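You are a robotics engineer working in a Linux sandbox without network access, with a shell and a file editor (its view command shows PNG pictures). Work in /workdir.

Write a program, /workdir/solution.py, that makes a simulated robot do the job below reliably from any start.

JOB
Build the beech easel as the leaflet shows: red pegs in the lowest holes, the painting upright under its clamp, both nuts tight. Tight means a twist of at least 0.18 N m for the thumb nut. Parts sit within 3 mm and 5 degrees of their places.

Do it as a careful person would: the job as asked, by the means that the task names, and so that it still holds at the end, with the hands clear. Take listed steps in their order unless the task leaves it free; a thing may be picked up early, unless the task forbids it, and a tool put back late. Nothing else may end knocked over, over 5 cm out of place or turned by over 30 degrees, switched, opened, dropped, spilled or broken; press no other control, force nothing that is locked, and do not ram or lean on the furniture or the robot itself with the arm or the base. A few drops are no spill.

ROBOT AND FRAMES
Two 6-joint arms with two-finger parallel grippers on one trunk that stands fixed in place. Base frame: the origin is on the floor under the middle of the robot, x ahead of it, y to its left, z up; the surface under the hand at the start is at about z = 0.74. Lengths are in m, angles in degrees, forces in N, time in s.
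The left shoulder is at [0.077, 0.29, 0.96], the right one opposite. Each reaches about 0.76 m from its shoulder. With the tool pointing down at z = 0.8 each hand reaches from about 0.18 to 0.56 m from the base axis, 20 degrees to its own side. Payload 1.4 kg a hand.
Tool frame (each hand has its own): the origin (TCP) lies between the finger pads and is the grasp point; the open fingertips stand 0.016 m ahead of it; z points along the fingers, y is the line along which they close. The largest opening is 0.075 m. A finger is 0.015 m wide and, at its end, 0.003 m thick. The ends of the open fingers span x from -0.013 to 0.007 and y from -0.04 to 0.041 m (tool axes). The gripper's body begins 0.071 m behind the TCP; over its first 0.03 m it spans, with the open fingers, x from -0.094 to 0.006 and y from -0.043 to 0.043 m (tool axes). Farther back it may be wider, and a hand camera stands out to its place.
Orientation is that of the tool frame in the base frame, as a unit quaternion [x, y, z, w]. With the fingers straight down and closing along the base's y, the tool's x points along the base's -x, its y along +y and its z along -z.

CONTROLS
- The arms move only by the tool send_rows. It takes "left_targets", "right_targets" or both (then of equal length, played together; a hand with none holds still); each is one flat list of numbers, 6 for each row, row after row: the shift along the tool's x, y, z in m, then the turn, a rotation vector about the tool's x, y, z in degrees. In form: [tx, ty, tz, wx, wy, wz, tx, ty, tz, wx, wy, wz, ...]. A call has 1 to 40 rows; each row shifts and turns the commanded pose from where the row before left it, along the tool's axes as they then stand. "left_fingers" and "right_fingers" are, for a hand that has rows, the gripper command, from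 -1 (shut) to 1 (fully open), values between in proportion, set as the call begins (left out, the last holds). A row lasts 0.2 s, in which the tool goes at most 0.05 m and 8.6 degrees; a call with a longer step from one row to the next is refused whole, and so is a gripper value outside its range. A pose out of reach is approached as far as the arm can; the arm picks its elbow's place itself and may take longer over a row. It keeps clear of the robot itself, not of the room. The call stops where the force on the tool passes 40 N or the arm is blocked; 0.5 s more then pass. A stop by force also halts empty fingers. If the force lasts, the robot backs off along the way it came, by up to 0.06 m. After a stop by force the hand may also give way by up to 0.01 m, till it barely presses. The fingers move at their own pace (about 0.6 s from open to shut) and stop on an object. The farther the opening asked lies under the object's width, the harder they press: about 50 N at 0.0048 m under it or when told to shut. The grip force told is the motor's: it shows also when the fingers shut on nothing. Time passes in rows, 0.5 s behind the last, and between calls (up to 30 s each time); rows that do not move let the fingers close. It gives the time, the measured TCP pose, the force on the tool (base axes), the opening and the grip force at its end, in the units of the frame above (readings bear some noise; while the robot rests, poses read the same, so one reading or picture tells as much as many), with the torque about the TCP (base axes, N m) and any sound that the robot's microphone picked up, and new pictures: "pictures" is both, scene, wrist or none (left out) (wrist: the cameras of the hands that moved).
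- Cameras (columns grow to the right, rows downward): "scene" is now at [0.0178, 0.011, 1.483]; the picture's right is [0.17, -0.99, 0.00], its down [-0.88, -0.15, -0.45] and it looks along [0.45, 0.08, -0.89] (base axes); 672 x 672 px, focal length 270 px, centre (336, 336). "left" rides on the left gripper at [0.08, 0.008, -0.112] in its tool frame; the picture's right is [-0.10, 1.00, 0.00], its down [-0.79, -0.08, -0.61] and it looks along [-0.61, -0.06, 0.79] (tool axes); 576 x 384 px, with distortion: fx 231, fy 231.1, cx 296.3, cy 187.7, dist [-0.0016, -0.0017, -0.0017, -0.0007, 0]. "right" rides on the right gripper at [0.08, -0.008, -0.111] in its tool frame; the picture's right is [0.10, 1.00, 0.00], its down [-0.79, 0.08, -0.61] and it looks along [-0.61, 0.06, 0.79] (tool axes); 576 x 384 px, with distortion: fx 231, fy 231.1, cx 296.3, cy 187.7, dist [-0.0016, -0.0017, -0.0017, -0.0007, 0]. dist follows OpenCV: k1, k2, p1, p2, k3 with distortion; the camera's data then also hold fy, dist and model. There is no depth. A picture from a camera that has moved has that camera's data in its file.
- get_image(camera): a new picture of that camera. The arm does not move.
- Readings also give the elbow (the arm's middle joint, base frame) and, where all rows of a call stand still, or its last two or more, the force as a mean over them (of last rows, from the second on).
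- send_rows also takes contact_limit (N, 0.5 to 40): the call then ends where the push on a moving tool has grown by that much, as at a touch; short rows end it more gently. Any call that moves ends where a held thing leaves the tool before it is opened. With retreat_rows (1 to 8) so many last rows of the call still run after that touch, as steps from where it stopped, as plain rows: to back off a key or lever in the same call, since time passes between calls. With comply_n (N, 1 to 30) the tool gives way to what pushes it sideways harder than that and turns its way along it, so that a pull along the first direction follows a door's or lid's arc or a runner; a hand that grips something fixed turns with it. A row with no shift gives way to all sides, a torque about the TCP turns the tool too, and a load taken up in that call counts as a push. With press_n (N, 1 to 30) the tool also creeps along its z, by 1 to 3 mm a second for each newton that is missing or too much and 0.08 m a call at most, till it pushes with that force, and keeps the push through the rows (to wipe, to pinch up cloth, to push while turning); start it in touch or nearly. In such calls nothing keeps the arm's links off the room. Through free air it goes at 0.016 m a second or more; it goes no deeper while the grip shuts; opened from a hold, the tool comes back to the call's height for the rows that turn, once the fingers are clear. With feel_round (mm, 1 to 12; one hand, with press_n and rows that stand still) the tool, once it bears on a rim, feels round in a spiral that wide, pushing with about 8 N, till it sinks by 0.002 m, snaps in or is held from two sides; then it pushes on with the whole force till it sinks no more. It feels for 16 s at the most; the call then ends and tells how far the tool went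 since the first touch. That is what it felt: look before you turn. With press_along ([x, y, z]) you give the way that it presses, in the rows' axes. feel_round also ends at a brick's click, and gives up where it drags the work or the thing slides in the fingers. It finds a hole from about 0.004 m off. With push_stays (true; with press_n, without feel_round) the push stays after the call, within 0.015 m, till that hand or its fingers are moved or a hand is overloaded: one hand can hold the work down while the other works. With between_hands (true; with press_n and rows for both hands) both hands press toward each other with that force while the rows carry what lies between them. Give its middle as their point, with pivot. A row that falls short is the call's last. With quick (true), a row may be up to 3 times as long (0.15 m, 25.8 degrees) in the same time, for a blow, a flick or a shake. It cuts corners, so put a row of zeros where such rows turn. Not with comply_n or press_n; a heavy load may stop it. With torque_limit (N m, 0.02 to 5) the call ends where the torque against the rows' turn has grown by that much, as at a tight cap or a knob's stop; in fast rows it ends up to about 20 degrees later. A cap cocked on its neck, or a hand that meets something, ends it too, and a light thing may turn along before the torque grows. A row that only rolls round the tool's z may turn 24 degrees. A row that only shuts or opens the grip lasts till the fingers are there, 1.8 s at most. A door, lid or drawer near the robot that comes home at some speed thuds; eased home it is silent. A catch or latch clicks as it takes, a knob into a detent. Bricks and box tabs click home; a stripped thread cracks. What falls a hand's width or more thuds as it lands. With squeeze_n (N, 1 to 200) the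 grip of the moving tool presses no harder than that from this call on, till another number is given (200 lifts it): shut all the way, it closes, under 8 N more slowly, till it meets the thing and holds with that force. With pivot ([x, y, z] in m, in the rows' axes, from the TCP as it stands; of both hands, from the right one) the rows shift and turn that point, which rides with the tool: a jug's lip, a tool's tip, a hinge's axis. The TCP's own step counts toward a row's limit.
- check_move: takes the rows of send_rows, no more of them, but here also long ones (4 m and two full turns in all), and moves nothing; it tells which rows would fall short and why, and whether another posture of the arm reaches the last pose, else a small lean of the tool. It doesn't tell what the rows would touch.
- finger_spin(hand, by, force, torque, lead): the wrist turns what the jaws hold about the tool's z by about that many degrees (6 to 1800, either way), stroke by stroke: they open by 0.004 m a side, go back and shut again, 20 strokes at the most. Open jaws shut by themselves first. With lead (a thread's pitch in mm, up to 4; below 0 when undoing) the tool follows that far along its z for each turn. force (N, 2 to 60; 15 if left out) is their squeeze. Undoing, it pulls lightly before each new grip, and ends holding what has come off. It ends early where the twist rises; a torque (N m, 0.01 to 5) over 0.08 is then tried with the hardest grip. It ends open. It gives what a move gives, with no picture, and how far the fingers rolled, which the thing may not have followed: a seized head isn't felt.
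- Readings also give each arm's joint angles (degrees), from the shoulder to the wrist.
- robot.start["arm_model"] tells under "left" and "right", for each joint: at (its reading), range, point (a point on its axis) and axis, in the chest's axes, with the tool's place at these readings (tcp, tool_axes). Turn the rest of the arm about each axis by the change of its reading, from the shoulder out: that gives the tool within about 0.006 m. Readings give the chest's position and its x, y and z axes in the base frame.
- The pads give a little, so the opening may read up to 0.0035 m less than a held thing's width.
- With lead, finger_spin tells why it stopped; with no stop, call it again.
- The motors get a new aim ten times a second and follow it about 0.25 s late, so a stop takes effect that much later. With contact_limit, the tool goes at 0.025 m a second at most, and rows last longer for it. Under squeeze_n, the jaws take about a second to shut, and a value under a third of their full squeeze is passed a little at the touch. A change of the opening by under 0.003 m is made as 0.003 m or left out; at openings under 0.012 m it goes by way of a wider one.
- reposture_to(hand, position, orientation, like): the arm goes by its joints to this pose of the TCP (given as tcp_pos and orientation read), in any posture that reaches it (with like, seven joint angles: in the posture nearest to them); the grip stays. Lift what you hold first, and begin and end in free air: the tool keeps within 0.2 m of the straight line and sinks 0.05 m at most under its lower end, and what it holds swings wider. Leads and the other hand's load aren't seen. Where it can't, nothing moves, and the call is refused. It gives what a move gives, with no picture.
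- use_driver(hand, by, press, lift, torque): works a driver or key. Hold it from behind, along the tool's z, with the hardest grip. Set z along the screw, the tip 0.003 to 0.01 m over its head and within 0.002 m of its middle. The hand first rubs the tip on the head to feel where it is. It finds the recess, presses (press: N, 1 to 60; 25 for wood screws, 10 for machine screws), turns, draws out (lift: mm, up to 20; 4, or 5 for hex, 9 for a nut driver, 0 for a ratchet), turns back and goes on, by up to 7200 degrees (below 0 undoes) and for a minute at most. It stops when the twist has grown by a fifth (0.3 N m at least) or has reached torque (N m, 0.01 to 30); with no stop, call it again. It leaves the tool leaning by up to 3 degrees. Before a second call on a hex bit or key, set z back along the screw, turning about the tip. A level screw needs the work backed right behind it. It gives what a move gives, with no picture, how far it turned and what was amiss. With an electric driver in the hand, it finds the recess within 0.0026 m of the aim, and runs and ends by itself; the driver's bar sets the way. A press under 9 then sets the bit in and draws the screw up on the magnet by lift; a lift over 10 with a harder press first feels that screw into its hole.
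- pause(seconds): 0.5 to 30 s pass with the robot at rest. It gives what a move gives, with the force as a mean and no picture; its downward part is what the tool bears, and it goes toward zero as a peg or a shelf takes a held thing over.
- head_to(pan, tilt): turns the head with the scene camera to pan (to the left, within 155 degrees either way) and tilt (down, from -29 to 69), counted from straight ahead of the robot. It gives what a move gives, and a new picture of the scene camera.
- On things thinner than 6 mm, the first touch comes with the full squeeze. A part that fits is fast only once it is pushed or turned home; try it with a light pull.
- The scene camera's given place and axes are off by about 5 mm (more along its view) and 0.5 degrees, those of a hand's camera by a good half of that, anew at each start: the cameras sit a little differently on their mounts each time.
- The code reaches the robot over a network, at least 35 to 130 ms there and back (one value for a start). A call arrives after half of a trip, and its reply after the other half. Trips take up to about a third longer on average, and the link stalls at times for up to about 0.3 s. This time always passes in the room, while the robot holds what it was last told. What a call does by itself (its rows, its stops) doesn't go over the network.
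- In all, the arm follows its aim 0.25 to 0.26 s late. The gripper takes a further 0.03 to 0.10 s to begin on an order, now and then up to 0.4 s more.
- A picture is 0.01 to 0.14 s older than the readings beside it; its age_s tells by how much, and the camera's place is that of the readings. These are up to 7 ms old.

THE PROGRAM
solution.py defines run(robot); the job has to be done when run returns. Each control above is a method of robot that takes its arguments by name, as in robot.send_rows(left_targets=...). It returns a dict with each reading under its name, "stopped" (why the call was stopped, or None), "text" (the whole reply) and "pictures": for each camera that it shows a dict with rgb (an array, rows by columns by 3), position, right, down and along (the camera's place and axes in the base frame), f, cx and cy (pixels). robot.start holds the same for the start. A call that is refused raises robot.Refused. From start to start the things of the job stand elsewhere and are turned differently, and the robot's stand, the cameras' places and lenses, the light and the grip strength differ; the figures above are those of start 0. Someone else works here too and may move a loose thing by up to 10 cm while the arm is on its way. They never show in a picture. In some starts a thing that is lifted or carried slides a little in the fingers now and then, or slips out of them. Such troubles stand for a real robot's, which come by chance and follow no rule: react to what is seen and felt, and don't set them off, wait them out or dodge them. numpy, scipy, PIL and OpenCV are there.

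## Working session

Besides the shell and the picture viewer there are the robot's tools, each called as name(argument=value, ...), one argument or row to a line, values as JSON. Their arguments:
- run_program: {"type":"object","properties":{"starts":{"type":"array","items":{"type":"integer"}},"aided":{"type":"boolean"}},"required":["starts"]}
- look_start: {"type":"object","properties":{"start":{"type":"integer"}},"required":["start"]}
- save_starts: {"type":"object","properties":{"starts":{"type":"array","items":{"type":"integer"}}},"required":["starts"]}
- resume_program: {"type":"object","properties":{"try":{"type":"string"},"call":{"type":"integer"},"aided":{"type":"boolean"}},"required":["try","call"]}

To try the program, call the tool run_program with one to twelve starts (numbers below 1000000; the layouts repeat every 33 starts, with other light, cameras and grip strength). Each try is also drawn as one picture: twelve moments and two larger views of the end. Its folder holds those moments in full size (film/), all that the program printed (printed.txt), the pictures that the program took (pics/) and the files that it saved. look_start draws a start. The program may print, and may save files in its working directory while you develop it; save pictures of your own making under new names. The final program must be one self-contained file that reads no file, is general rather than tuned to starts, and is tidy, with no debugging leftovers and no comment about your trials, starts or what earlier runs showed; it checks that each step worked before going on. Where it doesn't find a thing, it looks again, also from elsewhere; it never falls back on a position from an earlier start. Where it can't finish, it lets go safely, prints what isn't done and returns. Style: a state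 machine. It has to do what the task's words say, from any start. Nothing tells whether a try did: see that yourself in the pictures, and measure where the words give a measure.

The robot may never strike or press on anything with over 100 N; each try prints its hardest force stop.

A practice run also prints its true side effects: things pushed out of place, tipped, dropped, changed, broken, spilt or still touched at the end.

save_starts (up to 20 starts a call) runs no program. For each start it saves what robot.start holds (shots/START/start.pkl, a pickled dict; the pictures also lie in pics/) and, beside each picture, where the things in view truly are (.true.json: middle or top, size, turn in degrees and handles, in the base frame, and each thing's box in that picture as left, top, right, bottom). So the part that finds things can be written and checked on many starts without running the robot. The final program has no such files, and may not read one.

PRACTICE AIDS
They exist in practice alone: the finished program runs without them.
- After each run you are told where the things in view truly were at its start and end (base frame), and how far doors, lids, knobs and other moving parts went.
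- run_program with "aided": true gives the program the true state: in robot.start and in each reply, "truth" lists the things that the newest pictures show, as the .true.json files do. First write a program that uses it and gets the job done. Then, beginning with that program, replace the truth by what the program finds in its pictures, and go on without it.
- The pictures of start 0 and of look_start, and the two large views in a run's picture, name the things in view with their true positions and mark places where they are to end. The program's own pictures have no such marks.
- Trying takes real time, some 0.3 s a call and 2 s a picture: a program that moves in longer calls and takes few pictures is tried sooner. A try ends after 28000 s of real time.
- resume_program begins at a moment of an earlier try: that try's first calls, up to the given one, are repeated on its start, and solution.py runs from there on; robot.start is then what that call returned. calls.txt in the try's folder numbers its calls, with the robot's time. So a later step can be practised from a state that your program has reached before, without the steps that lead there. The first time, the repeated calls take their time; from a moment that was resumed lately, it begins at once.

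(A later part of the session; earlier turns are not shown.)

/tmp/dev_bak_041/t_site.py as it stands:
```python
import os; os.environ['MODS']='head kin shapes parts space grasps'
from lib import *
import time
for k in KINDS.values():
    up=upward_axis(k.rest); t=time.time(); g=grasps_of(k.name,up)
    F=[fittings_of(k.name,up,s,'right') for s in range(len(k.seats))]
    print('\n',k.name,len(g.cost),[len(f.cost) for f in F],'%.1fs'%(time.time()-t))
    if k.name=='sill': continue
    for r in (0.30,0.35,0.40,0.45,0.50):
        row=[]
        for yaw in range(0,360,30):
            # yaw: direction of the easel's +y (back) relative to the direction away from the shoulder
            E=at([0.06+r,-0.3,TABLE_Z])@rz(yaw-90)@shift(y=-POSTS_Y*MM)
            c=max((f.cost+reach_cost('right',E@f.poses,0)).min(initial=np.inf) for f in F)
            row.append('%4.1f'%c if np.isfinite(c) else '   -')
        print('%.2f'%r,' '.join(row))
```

```bash
cd /workdir/dev; cat space.py; cat grasps.py; cat t_site.py
```

```text
# ---------------------------------------------------------------- room to move
# The robot and what it carries are balls (x, y, z, radius); obstacles are boxes.

FAR = 0.05
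ROBOT_BOXES = [(-80, 165, -410, 410, 820, 890), (-50, 50, -50, 50, 890, 1600)]


def steps(a, b, stride):
    return np.linspace(a, b, max(2, math.ceil(abs(b - a) / stride) + 1))


def finger_balls():
    balls = []
    for z in np.r_[16, 11, 6, 0:-67:-7.3]:
        back, outside = [np.interp(-z, -FINGER_Z, side) for side in (FINGER_BACK, FINGER_OUTSIDE)]
        radius = float(np.clip(-z / 15, 0, 2))
        balls += [(x, y, z, radius) for x in steps(back, FINGER_FRONT, 9) for y in (0, outside)]
        balls += [(x, outside / 2, z, radius) for x in (back, FINGER_FRONT) if outside > 10]
    return np.array(balls) * MM


def palm_balls(hand):
    balls = [(x, y, -74, 13) for x in steps(-83, -5, 12) for y in steps(-32, 32, 12)]
    balls += [(-80, 0, -94, 20), (86, 8 * SIDE[hand], -119, 20)] + [(-44, 0, z, 33) for z in (-100, -122, -144, -166)]
    return np.array(balls + [(x, 8 * SIDE[hand], -125, 8) for x in steps(-15, 70, 9)]) * MM


FINGER_BALLS = finger_balls()
PALM_BALLS = {hand: palm_balls(hand) for hand in HANDS}
LINK_BALLS = {0: np.array([(0, 0, z, 0.042) for z in steps(0.1, 0.22, 0.04)] + [(0, 0, 0.264, 0.06)]),
              1: np.array([(-0.06, 0, z, 0.04) for z in steps(0.02, 0.245, 0.035)]),
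              2: np.array([(-0.06, 0, 0.074, 0.042), (-0.05, 0, 0.03, 0.036)])}


def hand_balls(hand, opening):
    finger = FINGER_BALLS + [0, opening / 2, 0, 0]
    return np.vstack([finger, finger * [1, -1, 1, 1], PALM_BALLS[hand]])


def part_balls(kind, stride=0.009):
    """Points along the edges of a part's bulk."""
    points = []
    for box in kind.bulk:
        for k in range(3):
            points += list(itertools.product(*[steps(*box[i], stride) if i == k else box[i] for i in range(3)]))
    return np.pad(np.array(points), ((0, 0), (0, 1)))


def carried(T, balls):
    centres = apply(T, balls[:, :3])
    return np.concatenate([centres, np.broadcast_to(balls[:, 3:], centres.shape[:-1] + (1,))], -1)


def arm_balls(frames):
    return np.concatenate([carried(frames[k], balls) for k, balls in LINK_BALLS.items()], -2)


def whole_arm(hand, q):
    frames = link_frames(hand, q)
    return np.vstack([carried(frames[-1], hand_balls(hand, FULL_OPENING)[::5]), arm_balls(frames)])


class Obstacles:
    """Boxes, each with its owner."""

    def __init__(self):
        self.boxes = []

    def add(self, T, bulk, owner=None, round=False):
        for box in bulk:
            centre, half = T @ at(box.mean(1)), (box[:, 1] - box[:, 0]) / 2
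            reach = np.abs(centre[:3, :3]) @ half + FAR
            self.boxes.append((inv(centre), half, round, centre[:3, 3] - reach, centre[:3, 3] + reach, owner))
        return self

    def add_part(self, kind, T, owner=None):
        return self.add(T, kind.bulk, owner, kind.round)

    def distances(self, balls):
        """For a stack of sets of balls, the distance of each set from each box, up to FAR."""
        result = np.full((len(balls), len(self.boxes)), FAR)
        columns = np.ascontiguousarray(np.moveaxis(balls, -1, 0), np.float32)
        low, high = (columns[:3] - columns[3]).min(2).T, (columns[:3] + columns[3]).max(2).T
        for k, (into, half, round, box_low, box_high, _) in enumerate(self.boxes):
            near = np.nonzero(((low < box_high) & (high > box_low)).all(1))[0]
            if len(near):
                some = columns[:, near].reshape(4, -1)
                p = np.abs(np.float32(into[:3, :3]) @ some[:3] + np.float32(into[:3, 3:]))
                if round:
                    p[0], p[1] = np.hypot(p[0], p[1]), 0
                p -= np.float32(half[:, None])
                inside = np.minimum(np.maximum(np.maximum(p[0], p[1]), p[2]), 0)
                outside = np.sqrt(np.square(np.maximum(p, 0)).sum(0))
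                result[near, k] = np.minimum((inside + outside - some[3]).reshape(len(near), -1).min(1), FAR)
        return result

    def clearance(self, balls):
        return self.distances(balls).min(1, initial=FAR)

    def touched(self, balls, margin):
        near = self.distances(balls).min(0) < margin
        return list(dict.fromkeys(box[-1] for box, hit in zip(self.boxes, near) if hit))


ROBOT = Obstacles().add(SAME, np.array(ROBOT_BOXES).reshape(-1, 3, 2) * MM + np.array([-0.008, 0.008]))


def over_table(balls, table_z=TABLE_Z):
    return (balls[..., 2] - balls[..., 3]).min(-1) - table_z


class Space:
    """How much room one arm has, with a given grip and load, among obstacles and beside the other arm."""

    def __init__(self, hand, opening, obstacles, load=None, other=None):
        self.hand, self.obstacles, self.other = hand, obstacles, other
        self.balls = hand_balls(hand, opening)
        if load is not None:
            self.balls = np.vstack([self.balls, load])

    def bodies(self, q):
        frames = link_frames(self.hand, q)
        return carried(frames[-1], self.balls), arm_balls(frames)

    def clearance(self, q, table_weight=1.0):
        if len(q) > 200:
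            return np.concatenate([self.clearance(q[i:i + 200], table_weight) for i in range(0, len(q), 200)])
        hand, arm = self.bodies(q)
        room = [over_table(hand) * table_weight] + [o.clearance(balls) for o in (self.obstacles, ROBOT) for balls in (hand, arm)]
        coarse = np.concatenate([hand[:, ::4], hand[:, 2 * len(FINGER_BALLS):][:, :len(PALM_BALLS[self.hand])], arm], 1)
        room.append(self.apart(coarse[:, :-arm.shape[1]], np.array([[*SHOULDER[self.hand], 0.09]])))
        if self.other is not None:
            room.append(self.apart(coarse, self.other) - 0.015)
        return np.min(room, 0)

    @staticmethod
    def apart(balls, others):
        square = (np.square(balls[..., :3]).sum(-1)[..., None] + np.square(others[:, :3]).sum(-1)
                  - 2 * balls[..., :3] @ others[:, :3].T)
        return (np.sqrt(np.maximum(square, 0)) - balls[..., 3:] - others[:, 3]).min((1, 2))

    def path(self, start, goal, offset):
        """Joint waypoints from start to goal that keep well clear, or None."""
        ends = np.array([start, goal])
        room_at_ends = np.minimum(self.clearance(ends), 0.03) - 0.002
        weight = np.array([1.3, 1.3, 1.0, 0.7, 0.6, 0.4])
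        low, high = np.maximum(ends.min(0) - 45, LIMITS[:, 0] + offset + [0, 0, 8, 3, 14, 3]), \
            np.minimum(ends.max(0) + 45, LIMITS[:, 1] + offset - [0, 0, 3, 3, 14, 3])
        random = np.random.default_rng(0)

        def free_share(a, b, wanted):
            share = np.linspace(0, 1, int(norm((b - a) * weight) / 2.0) + 2)[1:]
            q = a + (b - a) * share[:, None]
            needed = (room_at_ends + 0.0012 * np.maximum(norm((q[:, None] - ends) * weight) - 3, 0)).min(1)
            blocked = np.nonzero(self.clearance(q) < np.minimum(needed, wanted))[0]
            return 1.0 if not len(blocked) else 0.0 if blocked[0] < 2 else share[blocked[0] - 2]

        def extend(tree, target, wanted):
            nearest = min(tree, key=lambda way: norm((way[-1] - target) * weight))
            share = free_share(nearest[-1], target, wanted)
            if share > 0:
                tree.append(nearest + [nearest[-1] + (target - nearest[-1]) * share])
            return share

        def shorten(way, wanted):
            for _ in range(30 if len(way) > 2 else 0):
                i, j = sorted(random.integers(0, len(way) - 1, 2))
                a, b = [way[k] + (way[k + 1] - way[k]) * random.uniform() for k in (i, j)]
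                if i < j and free_share(a, b, wanted) == 1:
                    way = way[:i + 1] + [a, b] + way[j + 1:]
            kept = [0]
            while kept[-1] < len(way) - 1:
                kept.append(next((j for j in range(len(way) - 1, kept[-1] + 1, -1)
                                  if free_share(way[kept[-1]], way[j], wanted) == 1), kept[-1] + 1))
            return [way[k] for k in kept]

        for wanted, tries in ((0.028, 150), (0.014, 400)):
            trees = [[start]], [[goal]]
            if free_share(start, goal, wanted) == 1:
                return [start, goal]
            for n in range(tries):
                one, two = trees[n % 2], trees[1 - n % 2]
                target = random.uniform(low, high)
                if n % 4 < 2:
                    target = np.clip(one[random.integers(len(one))][-1] + random.normal(0, 12, 6), low, high)
                if extend(one, target, wanted) > 0 and extend(two, one[-1][-1], wanted) == 1:
                    return shorten(trees[0][-1] + trees[1][-1][-2::-1], wanted)
        return None


# ---------------------------------------------------------------- grasps

@dataclass
class Grasps:
    """Tool poses in a part's frame, with the width gripped, the fingers' overlap and a cost."""
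    poses: np.ndarray
    width: np.ndarray
    overlap: np.ndarray
    cost: np.ndarray

    def __getitem__(self, which):
        return Grasps(self.poses[which], self.width[which], self.overlap[which], self.cost[which])


@functools.cache
def grasps_of(name, up):
    """The ways to take a part from above when its axis `up` (a tuple) points up."""
    kind, up = KINDS[name], np.array(up, float)
    upward = int(np.abs(up).argmax())
    pitch = np.r_[-55:56:5.0]
    rows = []
    for box, across, flip in itertools.product(np.array(kind.grips, float).reshape(-1, 3, 2) * MM, range(3), (1, -1)):
        width, along = np.ptp(box[across]), 3 - upward - across
        if across == upward or width > 0.06 or kind.round and (across or flip < 0 and upward == 2):
            continue
        bottom, top = np.sort(box[upward] * up[upward])
        tip = max(bottom + 0.003, top - 0.023)
        y = np.eye(3)[across] * flip
        level = at(np.zeros(3), np.c_[np.cross(y, -up), y, -up])
        inset = max(np.ptp(box[along]) / 2 - 0.008, 0)
        for offset in np.linspace(-inset, inset, 2 * int(inset / 0.009 + 0.5) + 1):
            point = box.mean(1) + np.eye(3)[along] * offset
            point[upward] = 0
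            height = tip + 0.007 * np.cos(np.radians(pitch)) + 0.006 * np.abs(np.sin(np.radians(pitch)))
            poses = at(point + up * height[:, None]) @ level @ ry(pitch) @ shift(z=-0.009)
            cost = (np.square((point[along] - kind.spot[along]) / 0.045) + np.square(pitch / 35)
                    + 1.5 * (level[:3, 0] @ kind.view < -0.5) + 1.5 * (top - tip < 0.0091 < kind.shape.hi[2] - 0.006))
            overlap = ((kind.bulk * up[:, None]).max() - tip) / np.cos(np.radians(pitch))
            rows.append((poses, np.full(len(pitch), width), overlap, cost))
    if not rows:
        raise Trouble(f'the {name} cannot be taken as it lies')
    grasps = Grasps(*[np.concatenate(column) for column in zip(*rows)])
    lying = resting(kind, tuple(up))
    room, _ = hand_room('left', lying @ grasps.poses, grasps.width, Obstacles().add_part(kind, lying))
    return grasps[np.isfinite(room_cost(room))]


def hand_room(hand, poses, width, obstacles, table_z=TABLE_Z, slack=(0.014, 0.009)):
    """The room that the opened hand has at some poses, and by how much it is best opened there."""
    room = np.zeros((len(slack), len(poses)))
    for w, (k, extra) in itertools.product(np.unique(width), enumerate(slack)):
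        balls = hand_balls(hand, min(w + extra, FULL_OPENING))
        for some in np.array_split(np.nonzero(width == w)[0], len(poses) // 200 + 1):
            if len(some):
                placed = carried(poses[some], balls)
                room[k, some] = np.minimum(obstacles.clearance(placed), over_table(placed, table_z) * 2)
    return room.max(0), np.array(slack)[room.argmax(0)]


def room_cost(room):
    return np.where(room > 0.0028, np.square(np.maximum(0.007 - room, 0) / 0.003), np.inf)


def reach_cost(hand, poses, offset):
    """Poses (..., n, 4, 4) that an arm is to pass through: what it costs that they are near its limits."""
    q = ik(hand, poses)
    margin = joint_margin(q - offset).min(-1)
    smooth = np.nan_to_num(np.abs(np.diff(q, axis=-2)).max((-1, -2), initial=0), nan=99) < 50
    stretch = np.square(np.maximum(62 - q[..., 2].min(-1), 0) / 18)
    return np.where((margin > 3) & smooth, np.square(np.maximum(12 - margin, 0) / 7) + stretch, np.inf)


def span_cost(hand, poses):
    """The cost of fitting a part far from the shoulder, where the arm moves more coarsely."""
    return np.square(np.maximum(norm(poses[..., :2, 3] - SHOULDER[hand][:2]) - 0.3, 0) / 0.12)


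def seats_before(kind, seat):
    """The parts that may be on the easel when this one goes on, with their seats."""
    return [(other, T) for other in ORDER[:ORDER.index(kind) + 1] for k, T in enumerate(other.seats)
            if other is not kind or k != seat]


@dataclass
class Fittings:
    """Ways to put a part in its seat: grasp, spin, the tool's poses on the way (easel's frame), cost, opening."""
    grasp: np.ndarray
    spin: np.ndarray
    poses: np.ndarray
    cost: np.ndarray
    slack: np.ndarray


@functools.cache
def fittings_of(name, up, seat, hand):
    kind, grasps = KINDS[name], grasps_of(name, up)
    spin, grasp = [a.ravel() for a in np.indices((len(kind.spins), len(grasps.cost)))]
    seated = kind.seats[seat] @ kind.spins[spin] @ grasps.poses[grasp]
    obstacles, with_part = Obstacles(), Obstacles().add_part(kind, kind.seats[seat])
    for other, T in seats_before(kind, seat):
        obstacles.add_part(other, T)
    with_part.boxes += obstacles.boxes
    room, slack = hand_room(hand, seated, grasps.width[grasp], with_part, 0.0)
    keep = np.isfinite(room_cost(room)) & ((seated[:, 2, 2] < -0.75) | (name != 'nut'))
    spin, grasp, seated, room, slack = spin[keep], grasp[keep], seated[keep], room[keep], slack[keep]
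    way = [at(-kind.way_in * back) @ seated for back in steps(0, kind.entry + HOVER, 0.015)]
    out = seated @ shift(z=-grasps.overlap[grasp] - 0.006)
    tilted = [tilts_of(name, seat)[0][0] @ seated] if name == 'peg' else []
    for poses in way[1:] + [out] + tilted:
        room = np.minimum(room, hand_room(hand, poses, grasps.width[grasp], obstacles, 0.0, (0.012,))[0] + 0.001)
    cost = room_cost(room) + grasps.cost[grasp] * (3 if name == 'nut' else 1)
    keep = np.isfinite(cost)
    last = [about(kind.seats[seat][:3, 3], rz(-turn)) @ seated for turn in (30, 60, 90)] if name == 'nut' else [out]
    poses = np.stack([way[-1], way[len(way) // 2], seated] + last, 1)
    return Fittings(grasp[keep], spin[keep], poses[keep], cost[keep], slack[keep])

import sys; sys.path.insert(0,'/workdir/dev')
from view import *; from view import _R
import pickle,time
R=pickle.load(open('/tmp/pokes.pkl','rb'))
b=mark('044_start0',5); p=b.planner
for h in HANDS: print(p.offset(h))
p.offset=lambda h:np.zeros(6)
x,y,yaw=[a.ravel() for a in np.meshgrid(np.arange(0.25,0.56,0.02),np.arange(-0.42,0.01,0.03),np.arange(0,360,10.))]
sites=shift(x,y,TABLE_Z)@rz(yaw)@shift(y=-POSTS_Y*MM)
outline=apply(sites,np.vstack([corners(box.ravel()) for box in p.FOOTPRINT]))
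ok=b.world.table_room(outline).min(1)>0.018; sites=sites[ok]
C={(k.name,s):np.array([p.rough_cost(k,s,h,sites) for h in HANDS]) for k in ORDER for s in range(len(k.seats))}
base=sum(c.min(0) for c in C.values())
keep=np.argsort(base)[:1200]; sites=sites[keep]; base=base[keep]; C={k:v[:,keep] for k,v in C.items()}
for seat in (0,1):
    o=[]
    for h in HANDS:
        T,room,az,pitch,roll=R[seat,h]; g=np.nonzero(room>0.002)[0]; own=np.square(np.maximum(0.005-room[g],0)/0.002)
        W=np.stack([shift(y=-0.02)@T[g],T[g]],1)
        o.append(np.concatenate([(reach_cost(h,S[:,None,None]@W,np.zeros(6))+own).min(1) for S in np.array_split(sites,30)]))
    C['poke',seat]=np.minimum(np.array(o),20)
tot=sum(c.min(0) for c in C.values())
print(' '*30,' '.join('%4s%d'%(k[0][:4],k[1]) for k in C))
for name,cost in (('base',base),('tot',tot)):
    seen=[]
    for k in np.argsort(cost):
        if all(np.dot(gap(sites[k],s),[12,0.04])>1 for s in seen):
            seen.append(sites[k]); print('%s %4d %4.1f %4.1f'%(sites[k][:2,3],heading(sites[k][:3,0]),base[k],tot[k]),' '.join('%4.1f%s'%(c[:,k].min(),HANDS[c[:,k].argmin()][0]) for c in C.values()))
        if len(seen)>(5 if name=='base' else 14): break
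    print()
```

```bash
cd /workdir/dev; cat parts.py; cat routes.py
```

```text
# ---------------------------------------------------------------- the easel's parts (mm)
# The easel's frame is its sill's: x to the right, y to the back, z up from the table.

SPAN = 56.0
POSTS_Y = -36.3
PITCH, THREAD = 1.0, 5.6
TIGHT = 0.32
HOVER = 0.007


def pair(half_x, *rest):
    """A box at each of the easel's two sides."""
    return [(x - half_x, x + half_x, *rest) for x in (-SPAN, SPAN)]


def place(x, y, z):
    return shift(x * MM, y * MM, z * MM)


@dataclass(eq=False)
class Kind:
    """A kind of part: its looks, its bulk, where it may be gripped, and where it belongs."""
    name: str
    shape: Shape
    bulk: list
    grips: list
    seats: list
    entry: float
    spins: np.ndarray = None
    rest: np.ndarray = None
    way_in: tuple = (0, 0, -1)
    squeeze: float = 60.0
    give: float = 0.3
    round: bool = False
    spot: tuple = (0, 0, 0)
    view: tuple = (0, 0, 0)
    mouths: tuple = ((0, 0, 0),)
    taker: str = None
    play: tuple = (0.4, 0.4, 0.5, 0.5, 0.5)

    def __post_init__(self):
        self.shape.done()
        self.bulk = np.array(self.bulk, float).reshape(-1, 3, 2) * MM
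        self.spins = SAME[None] if self.spins is None else self.spins
        self.rest = SAME if self.rest is None else self.rest
        self.entry *= MM
        self.way_in, self.view = np.array(self.way_in, float), np.array(self.view)
        self.play = np.r_[np.array([*self.play[:2], 0.15]) * MM, np.radians(self.play[2:])]
        self.spot, self.mouths = np.array(self.spot) * MM, np.array(self.mouths) * MM
        self.mouth = self.mouths.mean(0)


def make_kinds():
    half_turn, any_turn = rz(np.array([0, 180])), rz(np.arange(0, 360, 15))
    sill = Shape('beech').block([(-100, 100, -14, 14, 0, 28)], pair(12.6, -14, 14, 13.9, 28))
    foot = Shape('beech').block([(-12, 12, -83, 83, 0, 28)], [
        (-12, 12, -69.85, -52.65, 15.8, 28), (-12, 12, 38.7, 67.9, 0, 14.3), (-6.3, 6.3, 7.55, 26.45, 5, 28)])
    rail = Shape('beech').block([(-85, 85, -8, 8, 0, 28), (-26, 26, -54, -8, 0, 11.8)], pair(12.6, -8, 8, 0, 12.3))
    rail.rod((0, -31, 11.8), (0, -31, 20), 20, 'brass').disc((0, -31, 20), UP, 17.7, 'unknown')
    upright = Shape('beech').block([(-6, 6, -9, 9, -21, 0)])
    upright.hull(rectangle(9, 12, 0) + rectangle(9, 12, 196.2) + rectangle(5, 7.7, 200.3))
    upright.rod((0, 0, 200), (0, 0, 222), 2.8, 'steel', rims=(1,))
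    for z, s in itertools.product((22, 44, 66), (-1, 1)):
        upright.disc((0, 12 * s, z), (0, s, 0), 4.1)
    peg = Shape('red').hull([(8.66 * math.cos(t), y, 8.66 * math.sin(t))
                             for t in (np.arange(8) + 0.5) * math.pi / 4 for y in (-16, 0)])
    peg.rod((0, 0, 0), (0, 22, 0), 3.7, rims=(1,))
    ledge_bulk = [(-90, 90, -38, 18, 0, 16), (-90, 90, -38, -32.3, 16, 23)]
    ledge = Shape('beech').block(ledge_bulk, pair(9.8, -12.6, 12.6, 0, 16))
    painting = Shape('canvas').block([(-70, 70, -8, 8, 0, 100)])
    for band, low, high in (('meadow', 0.2, 26), ('trees', 26, 68), ('sky', 68, 99.8)):
        painting.solid(corners((-69.8, 69.8, -8.05, -7.9, low, high)), band)
    clamp = Shape('walnut').block([(-74, 74, -38, 18, 6.3, 22), (-74, 74, -38, -32.5, 0, 6.3),
                                   (-30, 30, 0, 18, 0, 6.3)], pair(9.8, -12.6, 12.6, 6.3, 22))
    head = Shape('beech').block([(-80, 80, -12, 12, 0, 12)])
    for x in (-SPAN, SPAN):
        head.disc((x, 0, 12), UP, 3.55).disc((x, 0, 0), -UP, 3.55)
    nut = Shape('black').rod((0, 0, 6.4), (0, 0, 19), 13.7).rod((0, 0, 0), (0, 0, 6.4), 7.1, rims=(0,))
    cup = Shape('steel').rod((0, 0, 0), (0, 0, 33.9), 16, 'mirror', rims=()).disc((0, 0, 33.9), UP, 15.6, 'steel')

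    posts = [(-SPAN, 0, 0), (SPAN, 0, 0)]

    def both(y, z):
        return [place(x, y, z) for x in (-SPAN, SPAN)]

    return [
        Kind('sill', sill, [(-100, 100, -14, 14, 0, 28)],
             [(-43, 43, -14, 14, 0, 28), (69, 100, -14, 14, 0, 28), (-100, -69, -14, 14, 0, 28)], [SAME], 0, half_turn),
        Kind('foot', foot, [(-12, 12, -83, 83, 0, 28)],
             [(-12, 12, -83, 38, 0, 28), (-12, 12, 68, 83, 0, 28)], both(-53.3, 0), 28, spot=(0, 18, 0), view=(0, 1, 0),
             mouths=[(0, 53.3, 0)], play=(0.3, 0.3, 0.1, 0.2, 1.3)),
        Kind('dipper rail', rail, [(-85, 85, -8, 8, 0, 28), (-26, 26, -54, -8, 0, 12), (-11, 11, -51, -11, 12, 20),
                                   (-19, 19, -44, -18, 12, 20)],
             [(x - 8, x + 8, -8, 8, 12, 28) for x in (-30, -25, 25, 30)] + [(x - 8, x + 8, -8, 8, 0, 28) for x in (-79, 79)],
             [place(0, -114.55, 3.5)], 24.5, mouths=posts, taker='foot', play=(1.5, 0.5, 1.0, 0.1, 0.4)),
        Kind('upright', upright, [(-6, 6, -9, 9, -21, 0), (-9, 9, -12, 12, 0, 200), (-3, 3, -3, 3, 200, 222)],
             [(-9, 9, -12, 12, 4, 196)], both(POSTS_Y, 28), 21, half_turn, rx(-90),
             spot=(0, 0, 55), view=(0, 0, -1), mouths=[(0, 0, -21)], taker='foot', play=(0.6, 0.5, 0.3, 0.3, 1.2)),
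        Kind('peg', peg, [(-8, 8, -16, 0, -8, 8), (-4, 4, 0, 22, -4, 4)],
             [(-8, 8, -16, -4, -8, 8), (-8, 8, -19, -7, -8, 8)],
             both(POSTS_Y - 12, 50), 22, ry(np.arange(0, 360, 45)), way_in=(0, 1, 0), spot=(0, -8, 0),
             view=(0, 1, 0), mouths=[(0, 22, 0)], taker='upright', play=(0.6, 0.8, 1.5, 3, 1.5)),
        Kind('ledge', ledge, ledge_bulk, [(-90, 90, -38, 18, 0, 16)], [place(0, POSTS_Y, 57.8)], 192.2, mouths=posts, taker='upright', play=(0.7, 0.5, 1.5, 0.3, 0.4)),
        Kind('painting', painting, [(-70, 70, -8, 8, 0, 100)], [(-70, 70, -8, 8, 83, 100)],
             [place(0, POSTS_Y - 21.8, 73.8)], 7, squeeze=20, give=1.2, mouths=posts, taker='ledge', play=(1.5, 1.2, 1.0, 0.3, 0.8)),
        Kind('clamp', clamp, [(-74, 74, -38, 18, 0, 22)], [(-74, 74, -38, 18, 4, 22)],
             [place(0, POSTS_Y, 167.5)], 76.2, mouths=posts, taker='upright', play=(0.8, 0.8, 1.5, 0.5, 0.4)),
        Kind('head rail', head, [(-80, 80, -12, 12, 0, 12)], [(-80, 80, -12, 12, 0, 12)],
             [place(0, POSTS_Y, 228.2)], 21.8, half_turn, mouths=posts, taker='upright', play=(1.0, 1.0, 0.3, 0.2, 0.7)),
        Kind('nut', nut, [(-14, 14, -14, 14, 0, 19)], [(-14, 14, -7, 7, 3, 19)], both(POSTS_Y, 240.2), 9.8, any_turn,
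             round=True, taker='upright', play=(0.8, 0.8, 0.5, 0.5, 0)),
        Kind('cup', cup, [(-16, 16, -16, 16, 0, 34)], [(-16, 16, -7, 7, 12, 34)], [place(0, -145.55, 15.3)], 8.2,
             any_turn, squeeze=12, round=True, taker='dipper rail', play=(1.5, 1.2, 0.5, 0.5, 0))]


ORDER = make_kinds()
KINDS = {kind.name: kind for kind in ORDER}


def resting(kind, up):
    """The pose of a part that lies on the table with its middle over the origin and the given direction up."""
    up = unit(np.array(up, float))
    x = np.eye(3)[np.abs(up).argmin()]
    T = at(np.zeros(3), np.array([x, np.cross(up, x), up]))
    return shift(*-apply(T, kind.shape.middle)[:2], TABLE_Z - apply(T, np.vstack(kind.shape.corners))[:, 2].min()) @ T


def upward_axis(T):
    k = int(np.abs(T[2, :3]).argmax())
    return tuple(np.eye(3)[k] * np.sign(T[2, k]) + 0.0)


# ---------------------------------------------------------------- the gripper (mm, in the tool's frame)

FINGER_Z = np.array([16, 8, 0, -10, -20, -38, -52, -66.0])
FINGER_BACK = np.array([-5, -11, -18, -28, -38, -60, -90, -92.0])
FINGER_OUTSIDE = np.array([2.2, 3.2, 4.5, 7.0, 10.2, 17.2, 21.5, 25.0])
FINGER_FRONT = 7.0
FULL_OPENING = 0.075


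def finger_shape():
    """The finger on the side of +y, from its pad."""
    shape = Shape('black')
    rings = [[(x, y, z) for x in (FINGER_FRONT, back) for y in (0, outside)]
             for z, back, outside in zip(FINGER_Z, FINGER_BACK, FINGER_OUTSIDE)]
    for a, b in zip(rings, rings[1:]):
        shape.solid(a + b)
    return shape.edge([ring[1] for ring in rings[-2::-1]] + [ring[0] for ring in rings[:3]]).done()


def palm_shape():
    shape = Shape('black')
    shape.solid(corners((-94, 7, -45, 45, -84, -61)))
    shape.solid(corners((-73, -15, -29, 29, -190, -84)))
    return shape.done()


FINGER, PALM = finger_shape(), palm_shape()
MIRROR = np.diag([1.0, -1.0, 1.0, 1.0])
TABLE = Shape('table').block([(100, 1100, -700, 700, -30, -0.1)]).done()

PLATE = Shape('black').block([(-80, 165, -410, 410, 820, 890)]).done()


# ---------------------------------------------------------------- ways into the seats
# A tight joint is entered tilted: one corner is dipped in beside its place, slid to the wall, sunk and righted.
# Offsets from the seat are in mm and tilts are rotation vectors, both in the easel's axes.

X, Y, NIL = np.array([1.0, 0, 0]), np.array([0, 1.0, 0]), np.zeros(3)


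@dataclass
class Step:
    """Where a corner is to go. Along `wall` it meets a wall on the way, which may yield with the whole easel.

    A fine step is checked by a look and set again; a dip is made by the shoulder alone, so that it stays in line.
    With `press` (N) the part bears on a rim and is wiped along it to the wall.
    """
    offset: np.ndarray
    tilt: np.ndarray = (0, 0, 0)
    wall: np.ndarray = (0, 0, 0)
    tries: int = 2
    press: float = 0.0
    fine: bool = False
    dip: bool = False


@dataclass
class Stage:
    """Steps of a corner, the first touching nothing, that are to take the part's mouths, or it alone, below a height."""
    corner: np.ndarray
    steps: list
    below: float
    alone: bool = False


def hook(rim, width, toward, tilt, offset=NIL, lean=NIL, press=2.5, pull=2.5):
    """The steps that set the high edge of a tilted joint on the rim and wipe it on till it drops in at the wall."""
    dip, roll = width * abs(math.sin(math.radians(tilt))), np.cross(UP, toward * tilt)
    return [Step(offset - 4.5 * toward + UP * (rim + dip + 2), lean + roll),
            Step(offset + pull * toward + UP * (rim - 0.5), lean + roll, toward, press=press),
            Step(offset + toward + UP * (rim - 6), lean + 0.5 * roll, toward, tries=1)]


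def foot_route(side):
    across = hook(28, 24, side * X, 8, 6 * Y, -9 * X) + [Step((0, 5.5, 20), -8 * X, tries=1)]
    along = hook(13.9, 29, -Y, -8)
    return [Stage(np.array([-12 * side, 38.7, 0]), across, 23.5), Stage(np.array([0, 38.7, 0]), along, 10.5)]


def rail_route(side):
    near = hook(24.5, 25, side * X, -7, -10 * Y)[:2] + [Step((side, -10, 19), -6.5 * side * Y, side * X, tries=1)]
    far = [Step((-4.5 * side, -9, 30.5), -6 * side * Y), Step((-4.5 * side, -9, 26), -5 * side * Y, tries=1),
           Step((3 * side, -9, 24), -5 * side * Y, side * X, press=1.5),
           Step((side, -9, 18), -side * Y, side * X, tries=1), Step((0, -8, 13), 1.5 * side * Y, tries=1)]
    back = hook(12.2, 16, Y, 10, pull=4) + [Step((0, 0.5, 3), tries=1)]
    return [Stage(np.array([-43.4 * side, 0, 0]), near, 22.5, alone=True),
            Stage(np.array([68.6 * side, 0, 0]), far, 21.5, alone=True), Stage(np.array([0, -8, 12.3]), back, 8)]


def upright_route(x, y):
    tilt = np.cross(12 * x * X + 9 * y * Y, -UP)
    steps = [Step((-2.7 * x, -3 * y, 24), tilt), Step((-2.7 * x, -3 * y, 19.7), tilt, tries=3),
             Step((3 * x, -1.5 * y, 19.7), tilt, x * X), Step((1.2 * x, 4.5 * y, 19.5), tilt, y * Y),
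             Step((3 * x, 2.5 * y, 16), 0.6 * tilt, x * X + y * Y), Step((1.5 * x, 1.5 * y, 11), 0.15 * tilt, tries=1)]
    return [Stage(np.array([6 * x, 9 * y, -21]), steps, 16.5)]


def peg_route(toward, aside=NIL):
    """The peg keeps advancing, so that it stays in touch while the easel gives way and centres itself on it."""
    tilt = np.cross(24 * toward, Y)
    steps = [Step(aside - 3.3 * toward - 24 * Y, tilt, tries=4, fine=True), Step(aside - 3.3 * toward - 19 * Y, tilt),
             Step(aside - toward - 17.3 * Y, tilt, tries=1), Step(aside + 1.2 * toward - 16.3 * Y, tilt, tries=1),
             Step(1.2 * toward - 14.5 * Y, 0.55 * tilt, tries=1), Step(0.5 * toward - 11.5 * Y, 0.1 * tilt, tries=1)]
    return [Stage(22 * Y + 3.7 * toward, steps, 17)]


def nut_route(aside):
    return [Stage(NIL, [Step(aside + 12.2 * UP, tries=4, fine=True), Step(aside + 4 * UP, dip=True)], 7.6)]


def straight_route(kind):
    way, rim = kind.way_in, kind.entry / MM
    ledges = [(rim, 14), (rim - 21.8, 9)] if kind.name in ('ledge', 'clamp') else [(rim, min(rim, 8))]
    return [Stage(kind.mouth / MM, [Step(-way * (top + 2.5), tries=4, fine=kind.name == 'painting'),
                                    Step(-way * (top - depth), tries=1)], top - 0.55 * depth) for top, depth in ledges]


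HOME = {'painting': Step((0, 3.8, 0), 2 * X), 'clamp': Step((0, -1.5, 0))}


@functools.cache
def routes_of(name, seat):
    """The routes into a seat, each a list of stages."""
    signs = list(itertools.product((1, -1), repeat=2))
    if name == 'foot':
        return [foot_route(side) for side in (1, -1)]
    if name == 'dipper rail':
        return [rail_route(side) for side in (1, -1)]
    if name == 'upright':
        return [upright_route(*sign) for sign in signs]
    if name == 'peg':
        return [peg_route(UP, aside * X) for aside in (0, 1, -1)] + [peg_route(X), peg_route(-X)]
    if name == 'nut':
        return [nut_route(aside) for aside in (NIL, NIL, *apply(rz(np.array([0, 120, 240, 60, 180, 300])), 1.2 * X))]
    return [straight_route(KINDS[name])]


def displacement(seat, corner, step):
    """The motion, in the easel's frame, from a seat to a step of a route."""
    tilt = about(apply(seat, corner * MM), twisted(np.r_[NIL, np.radians(step.tilt)]))
    return at(np.array(step.offset) * MM) @ tilt


@functools.cache
def tilts_of(name, seat):
    """For each route into a seat, the motions to those of its steps that differ in tilt; for a nut, a long stroke."""
    T = KINDS[name].seats[seat]
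    if name == 'nut':
        return [about(T[:3, 3], rz(np.arange(-90, -161, -35)))]
    return [np.array(list({tuple(np.round(np.divide(step.tilt, 8))): displacement(T, stage.corner, step)
                           for stage in route[::-1] for step in stage.steps[::-1]}.values())[::-1])
            for route in routes_of(name, seat)]
```

```bash
cd /workdir/dev; cat finder.py; sed -n 294,306p builder.py; cat e1.py; cat mk.py
```

```text
# ---------------------------------------------------------------- finding things on the table
# A surface's looks are its red, green and blue as shares of the table's, on top faces and on sides.

LOOKS_OF = {'table': [(1, 1, 1), (1, 1, 1)], 'unknown': [(1.5, 0.9, 0.65), (1.5, 1.1, 1.0)],
            'beech': [(2.05, 1.05, 0.63), (1.1, 0.58, 0.35)], 'walnut': [(1.3, 0.62, 0.47), (0.6, 0.31, 0.25)],
            'red': [(1.7, 0.52, 0.42), (1.3, 0.42, 0.34)], 'black': [(0.58, 0.42, 0.41), (0.3, 0.26, 0.26)],
            'hole': [(0.6, 0.3, 0.15), (0.6, 0.3, 0.15)], 'brass': [(1.4, 0.7, 0.28), (1.2, 0.6, 0.25)],
            'steel': [(1.15, 0.89, 0.88), (0.68, 0.68, 0.68)], 'mirror': [(1.15, 0.89, 0.88), (0.68, 0.68, 0.68)],
            'canvas': [(2.3, 1.66, 1.52), (1.65, 1.24, 1.12)],
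            'meadow': [(0.9, 0.8, 0.45), (0.7, 0.62, 0.36)], 'trees': [(1.8, 1.45, 1.35), (1.4, 1.13, 1.05)],
            'sky': [(2.3, 1.75, 1.7), (1.8, 1.38, 1.33)]}
MARGIN = 14
TO_TINT = np.float32([[0.25, 0.5, 0.25], [1.0, 0, -1.0], [1.2, -2.4, 1.2]]).T
TINTS = (np.float32([LOOKS_OF[name] for name in SURFACES]) - 1) @ TO_TINT


def ways_up(kind):
    """The directions that may point up when a part lies on the table, the usual one first."""
    if kind.round:
        return [(0, 0, 1), (0, 1, 0), (0, 0, -1), (0, 0.69, 0.72)][:4 if kind.name == 'nut' else 2]
    size = kind.shape.hi - kind.shape.lo
    axes = [tuple(np.eye(3)[k] * s + 0.0) for k in (2, 0, 1) for s in (1, -1) if size[k] < 0.105]
    kept = [upward_axis(kind.rest)]
    for up in axes:
        if (np.abs(kind.spins[:, :3, :3] @ up - np.array(kept)[:, None]).max(-1) > 0.01).all():
            kept.append(up)
    return kept


@functools.cache
def probes_of(name, up):
    """Points on the top faces of a lying part, their surfaces, and points on the table around it."""
    kind, T = KINDS[name], resting(KINDS[name], up)
    line = np.arange(-kind.shape.radius - 0.008, kind.shape.radius + 0.008, MM)
    floor = np.stack(np.broadcast_arrays(line[:, None], line, TABLE_Z), -1)
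    eye = np.array([0, 0, 20.0])
    distance, _, surface, owner = cast([(kind.shape, T)], eye, unit(floor.reshape(-1, 3) - eye))
    inside = (owner == 0).reshape(floor.shape[:2]).astype(np.uint8)
    within, beyond = [cv2.distanceTransform(mask, cv2.DIST_L2, 5).ravel() for mask in (inside, 1 - inside)]
    random = np.random.default_rng(0)
    top, around = [random.permutation(np.nonzero(mask)[0])[:count]
                   for mask, count in ((within > 2, 64), (np.abs(beyond - 5) < 1, 40))]
    points = floor.reshape(-1, 3).copy()
    points[top, 2] = eye[2] - distance[top]
    return points[top], surface[top], points[around]


def distance_to(mask):
    return cv2.distanceTransform(np.uint8(mask == 0), cv2.DIST_L2, 5) * CELL


def hull_of(mask):
    filled = np.zeros(mask.shape, np.uint8)
    return (cv2.fillConvexPoly(filled, cv2.convexHull(cv2.findNonZero(np.uint8(mask))), 1) if mask.any() else filled) > 0


class TopView:
    """A picture laid flat on the table's plane; what known things hide is left out."""

    def __init__(self, picture, camera, things, balls, table):
        self.eye = eye = camera[:3, 3]
        self.rays = unit(MAP - eye)
        seen = apply(inv(camera), MAP)
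        pixels = picture.project(seen)
        self.in_view = picture.inside(pixels) & (seen[..., 2] > 0.3 * norm(seen))
        hidden = np.zeros(MAP.shape[:2], np.uint8)
        for shape, T in things:
            window, _, _, covered = self.render(shape, T)
            hidden[window] |= covered
        for ball in balls[balls[:, 2] < eye[2] - 0.1]:
            radius = (ball[3] + 0.02) * (eye[2] - TABLE_Z) / (eye[2] - ball[2]) / CELL
            cv2.circle(hidden, tuple(int(v) for v in self.cells(ball[:3])[::-1]), int(radius), 1, -1)
        self.visible = self.in_view & (cv2.dilate(hidden, np.ones((3, 3))) == 0)
        rgb = picture.sample(pixels) + picture.dark
        hue = np.log(rgb[..., :1] / rgb[..., 1:]).sum(-1)
        known = self.visible & (table > 0.01)
        usual = np.percentile(hue[known], 35) if known.any() else 0.0
        self.bare = self.visible & (np.abs(hue - usual) < 0.25)
        weighted = cv2.resize(np.dstack([rgb, np.ones_like(hue)]) * self.bare[..., None], None, None, 0.125, 0.125, cv2.INTER_AREA)
        weighted = cv2.resize(cv2.GaussianBlur(weighted, (0, 0), 3) + 0.01 * weighted.mean((0, 1)) + 1e-9, hue.shape[::-1])
        self.tint = cv2.GaussianBlur((rgb * weighted[..., 3:] / weighted[..., :3] - 1) @ TO_TINT, (0, 0), 0.8)
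        self.visible &= (distance_to(hull_of(distance_to(~self.bare) > 0.015)) < 0.015) | (table > 0.01)
        self.padded = np.pad(np.dstack([self.tint, np.ones_like(hue)]) * self.visible[..., None], [(MARGIN, MARGIN)] * 2 + [(0, 0)])
        self.focal, self.likeness = picture.f[0], {}
        self.near_table = self.visible & (distance_to(distance_to(self.bare) > 0.1) > 0.1)

    def cells(self, points):
        """Where points appear on the map."""
        scale = (self.eye[2] - TABLE_Z) / np.maximum(self.eye[2] - points[..., 2:], 0.01)
        return (self.eye[:2] + (points[..., :2] - self.eye[:2]) * scale - MAP[0, 0, :2]) / CELL

    def render(self, shape, T):
        """The window of the map around a thing, and in it: its surfaces, its sides, and its outline filled."""
        cells = self.cells(apply(T, corners(np.c_[shape.lo, shape.hi].ravel())))
        low, high = [np.clip(v, 0, MAP.shape[:2]).astype(int) for v in (cells.min(0) - 4, cells.max(0) + 5)]
        window = slice(low[0], high[0]), slice(low[1], high[1])
        rays = self.rays[window]
        _, normal, surface, owner = cast([(shape, T)], self.eye, rays.reshape(-1, 3))
        return window, *[a.reshape(rays.shape[:2]) for a in (surface, normal[:, 2] < 0.7, owner == 0)]

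    def like(self, surface):
        """How much each cell looks like the top of a surface; where it is hidden, nothing speaks for or against."""
        if surface not in self.likeness:
            least = [0.3, 0.1, 0.1] if TINTS[surface, 0].any() else [0.5, 0.25, 0.25]
            width = np.maximum(0.4 * norm(TINTS[surface, 0]), np.float32(least))
            like = np.exp(-0.5 * np.square((self.tint - TINTS[surface, 0]) / width).sum(-1))
            self.likeness[surface] = np.where(self.visible, like, np.float32(0.35))
        return self.likeness[surface]

    def score(self, probes, places, count=None):
        """A quick rating of places (x, y, turn in rad) by the first so many probes."""
        def lookup(surface, points):
            cos, sin = np.cos(places[:, 2:]), np.sin(places[:, 2:])
            x, y, z = np.float32(points.T)
            scale = np.float32((self.eye[2] - TABLE_Z) / (self.eye[2] - z) / CELL)
            eye, origin = np.float32(self.eye), np.float32((self.eye - MAP[0, 0]) / CELL)
            return cv2.remap(self.like(surface), (places[:, 1:2] - eye[1] + sin * x + cos * y) * scale + origin[1],
                             (places[:, :1] - eye[0] + cos * x - sin * y) * scale + origin[0], cv2.INTER_LINEAR)

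        top, surfaces, around = [p[:count] for p in probes]
        raised = around + UP * (probes[0][:, 2].max() - TABLE_Z)
        inside = sum(lookup(s, top[surfaces == s]).sum(1) for s in np.unique(surfaces)) / len(top)
        return inside * (0.4 + 0.6 * np.maximum(*[lookup(SURFACE_ID['table'], p) for p in (around, raised)]).mean(1))

    def proposals(self, kind, up):
        """The likeliest poses of a part that lies with some axis up."""
        probes = top, surfaces, _ = probes_of(kind.name, up)
        surface, size = np.bincount(surfaces).argmax(), norm(top[:, :2]).max()
        turns = np.zeros(1) if kind.round and abs(up[2]) == 1 else steps(0, 2 * math.pi, 0.005 / size)[1:]
        cells = MAP[::2, ::2][((self.like(surface) > 0.3) & self.near_table)[::2, ::2]]
        random = np.random.default_rng(0)
        cells, places = random.permutation(cells)[:4000], []
        for anchor in top[surfaces == surface][:2]:
            spot = self.eye + (cells - self.eye) * (self.eye[2] - anchor[2]) / (self.eye[2] - TABLE_Z)
            middle = spot[:, None, :2] - apply(rz(np.degrees(turns)), anchor)[:, :2]
            places.append(np.dstack([middle, np.broadcast_to(turns, middle.shape[:2])]).reshape(-1, 3))
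        places = np.float32(np.vstack(places))
        for count, kept in ((6, 20000), (None, 3000)) if len(places) else ():
            scores = np.concatenate([self.score(probes, some, count) for some in np.array_split(places, len(places) // 20000 + 1)])
            places = places[np.argsort(-scores)[:kept]]
        poses = []
        while len(places) and len(poses) < 20:
            best = places[0]
            places = places[(norm(places[:, :2] - best[:2]) > max(0.6 * size, 0.02)) | (np.abs(np.cos(places[:, 2] - best[2])) < 0.8)]
            for width in (0.003, 0.0015, 0.0007):
                tried = np.float32(np.vstack([best, best + random.normal(0, width, (80, 3)) * [1, 1, (len(turns) > 1) / size]]))
                best = tried[self.score(probes, tried).argmax()]
            for turn in (0, 180)[:len(turns)]:
                poses.append(self.centred(kind, shift(*best[:2]) @ rz(math.degrees(best[2]) + turn) @ resting(kind, up)))
        return poses

    def paint(self, kind, T):
        """The window around a part, its outline filled, and the tints that it should give there."""
        window, surface, side, covered = self.render(kind.shape, T)
        tints = TINTS[surface, side.astype(int)] * covered[..., None]
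        blur = math.hypot(0.8, 0.5 * norm(T[:3, 3] - self.eye) / self.focal / CELL)
        return window, covered, cv2.GaussianBlur(tints, (0, 0), blur) if covered.any() else tints

    def centred(self, kind, T):
        """The pose shifted on the table to where the part explains most."""
        window, covered, wanted = self.paint(kind, T)
        if not covered.any():
            return T
        wide = tuple(slice(w.start, w.stop + 2 * MARGIN) for w in window)
        gain = cv2.matchTemplate(self.padded[wide], np.dstack([2 * wanted, -0.7 * np.square(wanted).sum(-1)]), cv2.TM_CCORR)
        gain = cv2.resize(gain, None, None, 5, 5, cv2.INTER_CUBIC)
        move = ((np.array(np.unravel_index(gain.argmax(), gain.shape)) - 2) / 5 - MARGIN) * CELL
        return shift(*move * (self.eye[2] - T[2, 3] - 0.01) / (self.eye[2] - TABLE_Z)) @ T

    def rate(self, kind, T):
        """How much of the picture a part at a pose explains, that as a share of its due, and its share in sight."""
        window, covered, wanted = self.paint(kind, T)
        visible = self.visible[window]
        if (covered & visible).sum() < 10:
            return 0.0, 0.0, 0.0
        near = visible & (cv2.dilate(np.uint8(covered), np.ones((3, 3))) > 0)
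        weight = [0.35 if kind.shape.surface == 'steel' else 1, 1, 1]
        tint, wanted = self.tint[window][near] * weight, wanted[near] * weight
        rest = np.square(tint - wanted).sum()
        return np.square(tint).sum() - rest, 1 - rest / np.square(wanted).sum(), visible[covered].mean()

    def turned_round(self, kind, T):
        """Whether a part explains the picture better when it lies in the same place the other way round."""
        turned = about(apply(T, kind.shape.middle), rz(180)) @ T
        if gap(turned, T @ kind.spins)[1].min() < 10:
            return False
        turned = self.centred(kind, turned)
        return self.cover(kind, turned)[self.cover(kind, T)].mean() > 0.6 and self.rate(kind, turned)[0] > 1.02 * self.rate(kind, T)[0]

    def cover(self, kind, T):
        window, _, _, covered = self.render(kind.shape, T)
        mask = np.zeros(MAP.shape[:2], bool)
        mask[window] = covered
        return mask


class Finder:
    """Finds the parts, the table's free top and the other things on it."""
    LIKELY = {'beech': 0.84, 'walnut': 0.8, 'red': 0.7, 'black': 0.86, 'canvas': 0.7, 'steel': 0.5}

    def __init__(self, world):
        self.world = world

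    def view(self, picture, camera, without=()):
        world = self.world
        things = [(shape, T) for shape, T, frame in world.scenery()[1:] if frame not in without] + [(PLATE, SAME)]
        balls = [whole_arm(hand, world.tools[hand].angles()) for hand in HANDS if hand != camera]
        return TopView(picture, world.cameras[camera].pose(), things, np.vstack(balls), world.table)

    def check(self, picture, camera, parts, strict=False):
        """Counts as lost those of some loose parts whose places are in sight and do not show them."""
        view = self.view(picture, camera, parts)
        for part in parts:
            gain, quality, in_sight = view.rate(part.kind, part.pose())
            if in_sight > 0.5 and unit(view.eye - part.middle())[2] > 0.55:
                least = self.LIKELY[part.kind.shape.surface] - (0.05 if strict else 0.35)
                part.found = gain > 0 and quality > least or self.world.support.get(part, 0) > 0.65
                part.found &= not (strict and view.turned_round(part.kind, part.pose()))

    def review(self, picture, camera, part):
        """Decides from close by which way up a round part has come to lie."""
        world, kind, middle, options = self.world, part.kind, part.middle(), []
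        eye = world.cameras[camera].pose()[:3, 3]
        for up in ways_up(kind):
            for turn in np.arange(0, 360, 360 if abs(up[2]) == 1 else 30):
                T = rz(turn) @ resting(kind, up)
                spot = eye + (middle - eye) * (eye[2] - apply(T, kind.shape.middle)[2]) / (eye[2] - middle[2])
                part.lay(shift(*spot[:2]) @ T, on_table(3, 10 * (abs(up[2]) < 1)))
                fit = world.fit(picture, camera, [part])
                options.append((fit.support[part] + 0.05 * (up[2] == 1), part.nominal, part.spread, fit))
        rating, T, doubt, fit = max(options, key=lambda option: option[0])
        part.lay(T, doubt)
        fit.accept()
        part.found, part.upset = rating > 0.3, rating < 0.3

    def lost(self):
        return [part for part in self.world.parts if not part.found]

    def find(self, picture, camera):
        """Gives the lost parts the places that explain the picture best; tells whether any was found."""
        lost, view, options = self.lost(), self.view(picture, camera), []
        for kind in dict.fromkeys(part.kind for part in lost):
            upset = any(part.upset for part in lost if part.kind is kind)
            for k, up in enumerate(ways_up(kind)[:None if upset else 1]):
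                for T in view.proposals(kind, up):
                    gain, quality, in_sight = view.rate(kind, T)
                    if quality > self.LIKELY[kind.shape.surface] and in_sight > 0.55 and self.possible(kind, T):
                        options.append((gain * quality ** 4 * (1 - 0.05 * (k > 0)), quality, kind, T))
        taken = np.zeros(MAP.shape[:2], bool)
        for _, quality, kind, T in sorted(options, key=lambda option: -option[0]):
            part, cover = next(part for part in lost if part.kind is kind), view.cover(kind, T)
            if taken[cover].mean() < 0.3 and not part.found:
                taken |= cover
                part.lay(T, on_table(2.5, 0 if kind.round and abs(T[2, 2]) > 0.9 else 0.15 / kind.shape.radius))
                part.quality = quality
        return taken.any()

    def possible(self, kind, T):
        """Whether a part can lie at a pose: not far off, and not within the other things on the table."""
        middle = apply(T, kind.shape.middle)
        return middle[0] < 0.78 and self.world.furniture.clearance(np.r_[middle, 0][None, None])[0] > 0

    def map_table(self, picture):
        """Takes the table's bare top as free room, and what else stands on it as obstacles."""
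        world = self.world
        view = self.view(picture, 'scene', world.parts)
        free = view.bare.copy()
        for part in world.parts:
            if part.found:
                free |= cv2.dilate(view.cover(part.kind, part.pose()).astype(np.uint8), np.ones((5, 5))) > 0
        free = cv2.morphologyEx(free.astype(np.uint8), cv2.MORPH_OPEN, np.ones((3, 3)))
        labels = cv2.connectedComponents(free)[1]
        free = (labels == np.bincount(labels[world.table > 0], minlength=2)[1:].argmax() + 1).astype(np.uint8)
        free = cv2.morphologyEx(free, cv2.MORPH_CLOSE, np.ones((7, 7)))
        world.table = distance_to(free == 0) - distance_to(free)
        others = cv2.morphologyEx(((free == 0) & hull_of(free) & view.visible).astype(np.uint8), cv2.MORPH_OPEN, np.ones((9, 9)))
        if self.lost():
            _, labels, sizes, _ = cv2.connectedComponentsWithStats(others)
            others &= sizes[labels, cv2.CC_STAT_AREA] > 0.02 / CELL ** 2
        world.furniture = Obstacles()
        for column in range(0, MAP.shape[1], 20):
            rows = np.nonzero(others[:, column:column + 20].any(1))[0]
            if len(rows):
                self.add_obstacle(view, free[:, column:column + 20].all(1), rows[0], column)

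    def add_obstacle(self, view, free, row, column):
        """A stepped block from where a thing stands, as high as the strip of the table that it hides allows."""
        (near, right, _), behind = MAP[row, column], np.nonzero(free[row:])[0]
        depth = behind[0] * CELL if len(behind) else 0.4
        height = min((view.eye[2] - TABLE_Z) * depth / (near + depth - view.eye[0]), 0.28)
        boxes = [[(near + k * 0.035, near + min(depth, 0.25)), (right, right + 20 * CELL), (0, min(0.095 * (k + 1), height))]
                 for k in range(math.ceil(height / 0.095))]
        self.world.furniture.add(shift(z=TABLE_Z), np.array(boxes))
            cost = reach_cost(hand, poses, tool.offset())
            if np.isfinite(cost):
                cost += room_cost(space.clearance(ik(hand, poses)).min() + 0.003)
            lever = norm(self.point(route[0].corner) - tool.pose()[:3, 3])
            costs.append(min(cost, 50) + 3 * move.tried.count(k) + lever / 0.004 + 0.1 * k)
        move.tried.append(int(np.argmin(costs)))
        self.route, self.engaged, self.repeats = list(routes[move.tried[-1]]), False, 0
        back = [at(-easel[:3, :3] @ kind.way_in * distance) for distance in (0.025, 0.012, 0.004)]
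        if len(move.tried) > 1:
            return self.look_on if len(move.tried) % 2 else self.align
        if kind.name == 'painting':
            back = [at(easel[:3, :3] @ [0, -0.022, 0.02])] + back
        first = self.stance(easel, self.route[0].corner, self.route[0].steps[0])
class E(Dev):
    TROUBLES=5; MAXTIME=5400; MAXCALLS=1800
def run(robot): launch(robot,E)
"""mk.py EXP [run call state]: builds solution.py from the modules, the harness and an experiment file."""
import sys,pickle,base64
MODS='head kin shapes parts eye belief space world finder grasps routes planner arms builder'.split()
import os
src=''.join(open(f'/workdir/dev/{m}.py').read() for m in MODS if os.path.exists(f'/workdir/dev/{m}.py'))
if sys.argv[1]!='final':
    src+=open('/workdir/dev/dbg.py').read()+open('/workdir/dev/harness.py').read()+open(f'/workdir/dev/{sys.argv[1]}.py').read()
    if len(sys.argv)>2:
        from view import RUN; marks=RUN(sys.argv[2])['marks']
        keys=[k for k in marks if k[0]==int(sys.argv[3]) and (len(sys.argv)<5 or k[1]==sys.argv[4])]
        print(keys[0]); src+='\nRESUME=(%d,%r)\n'%(keys[0][0],base64.b64encode(marks[keys[0]]))
open('/workdir/solution.py','w').write(src)
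```

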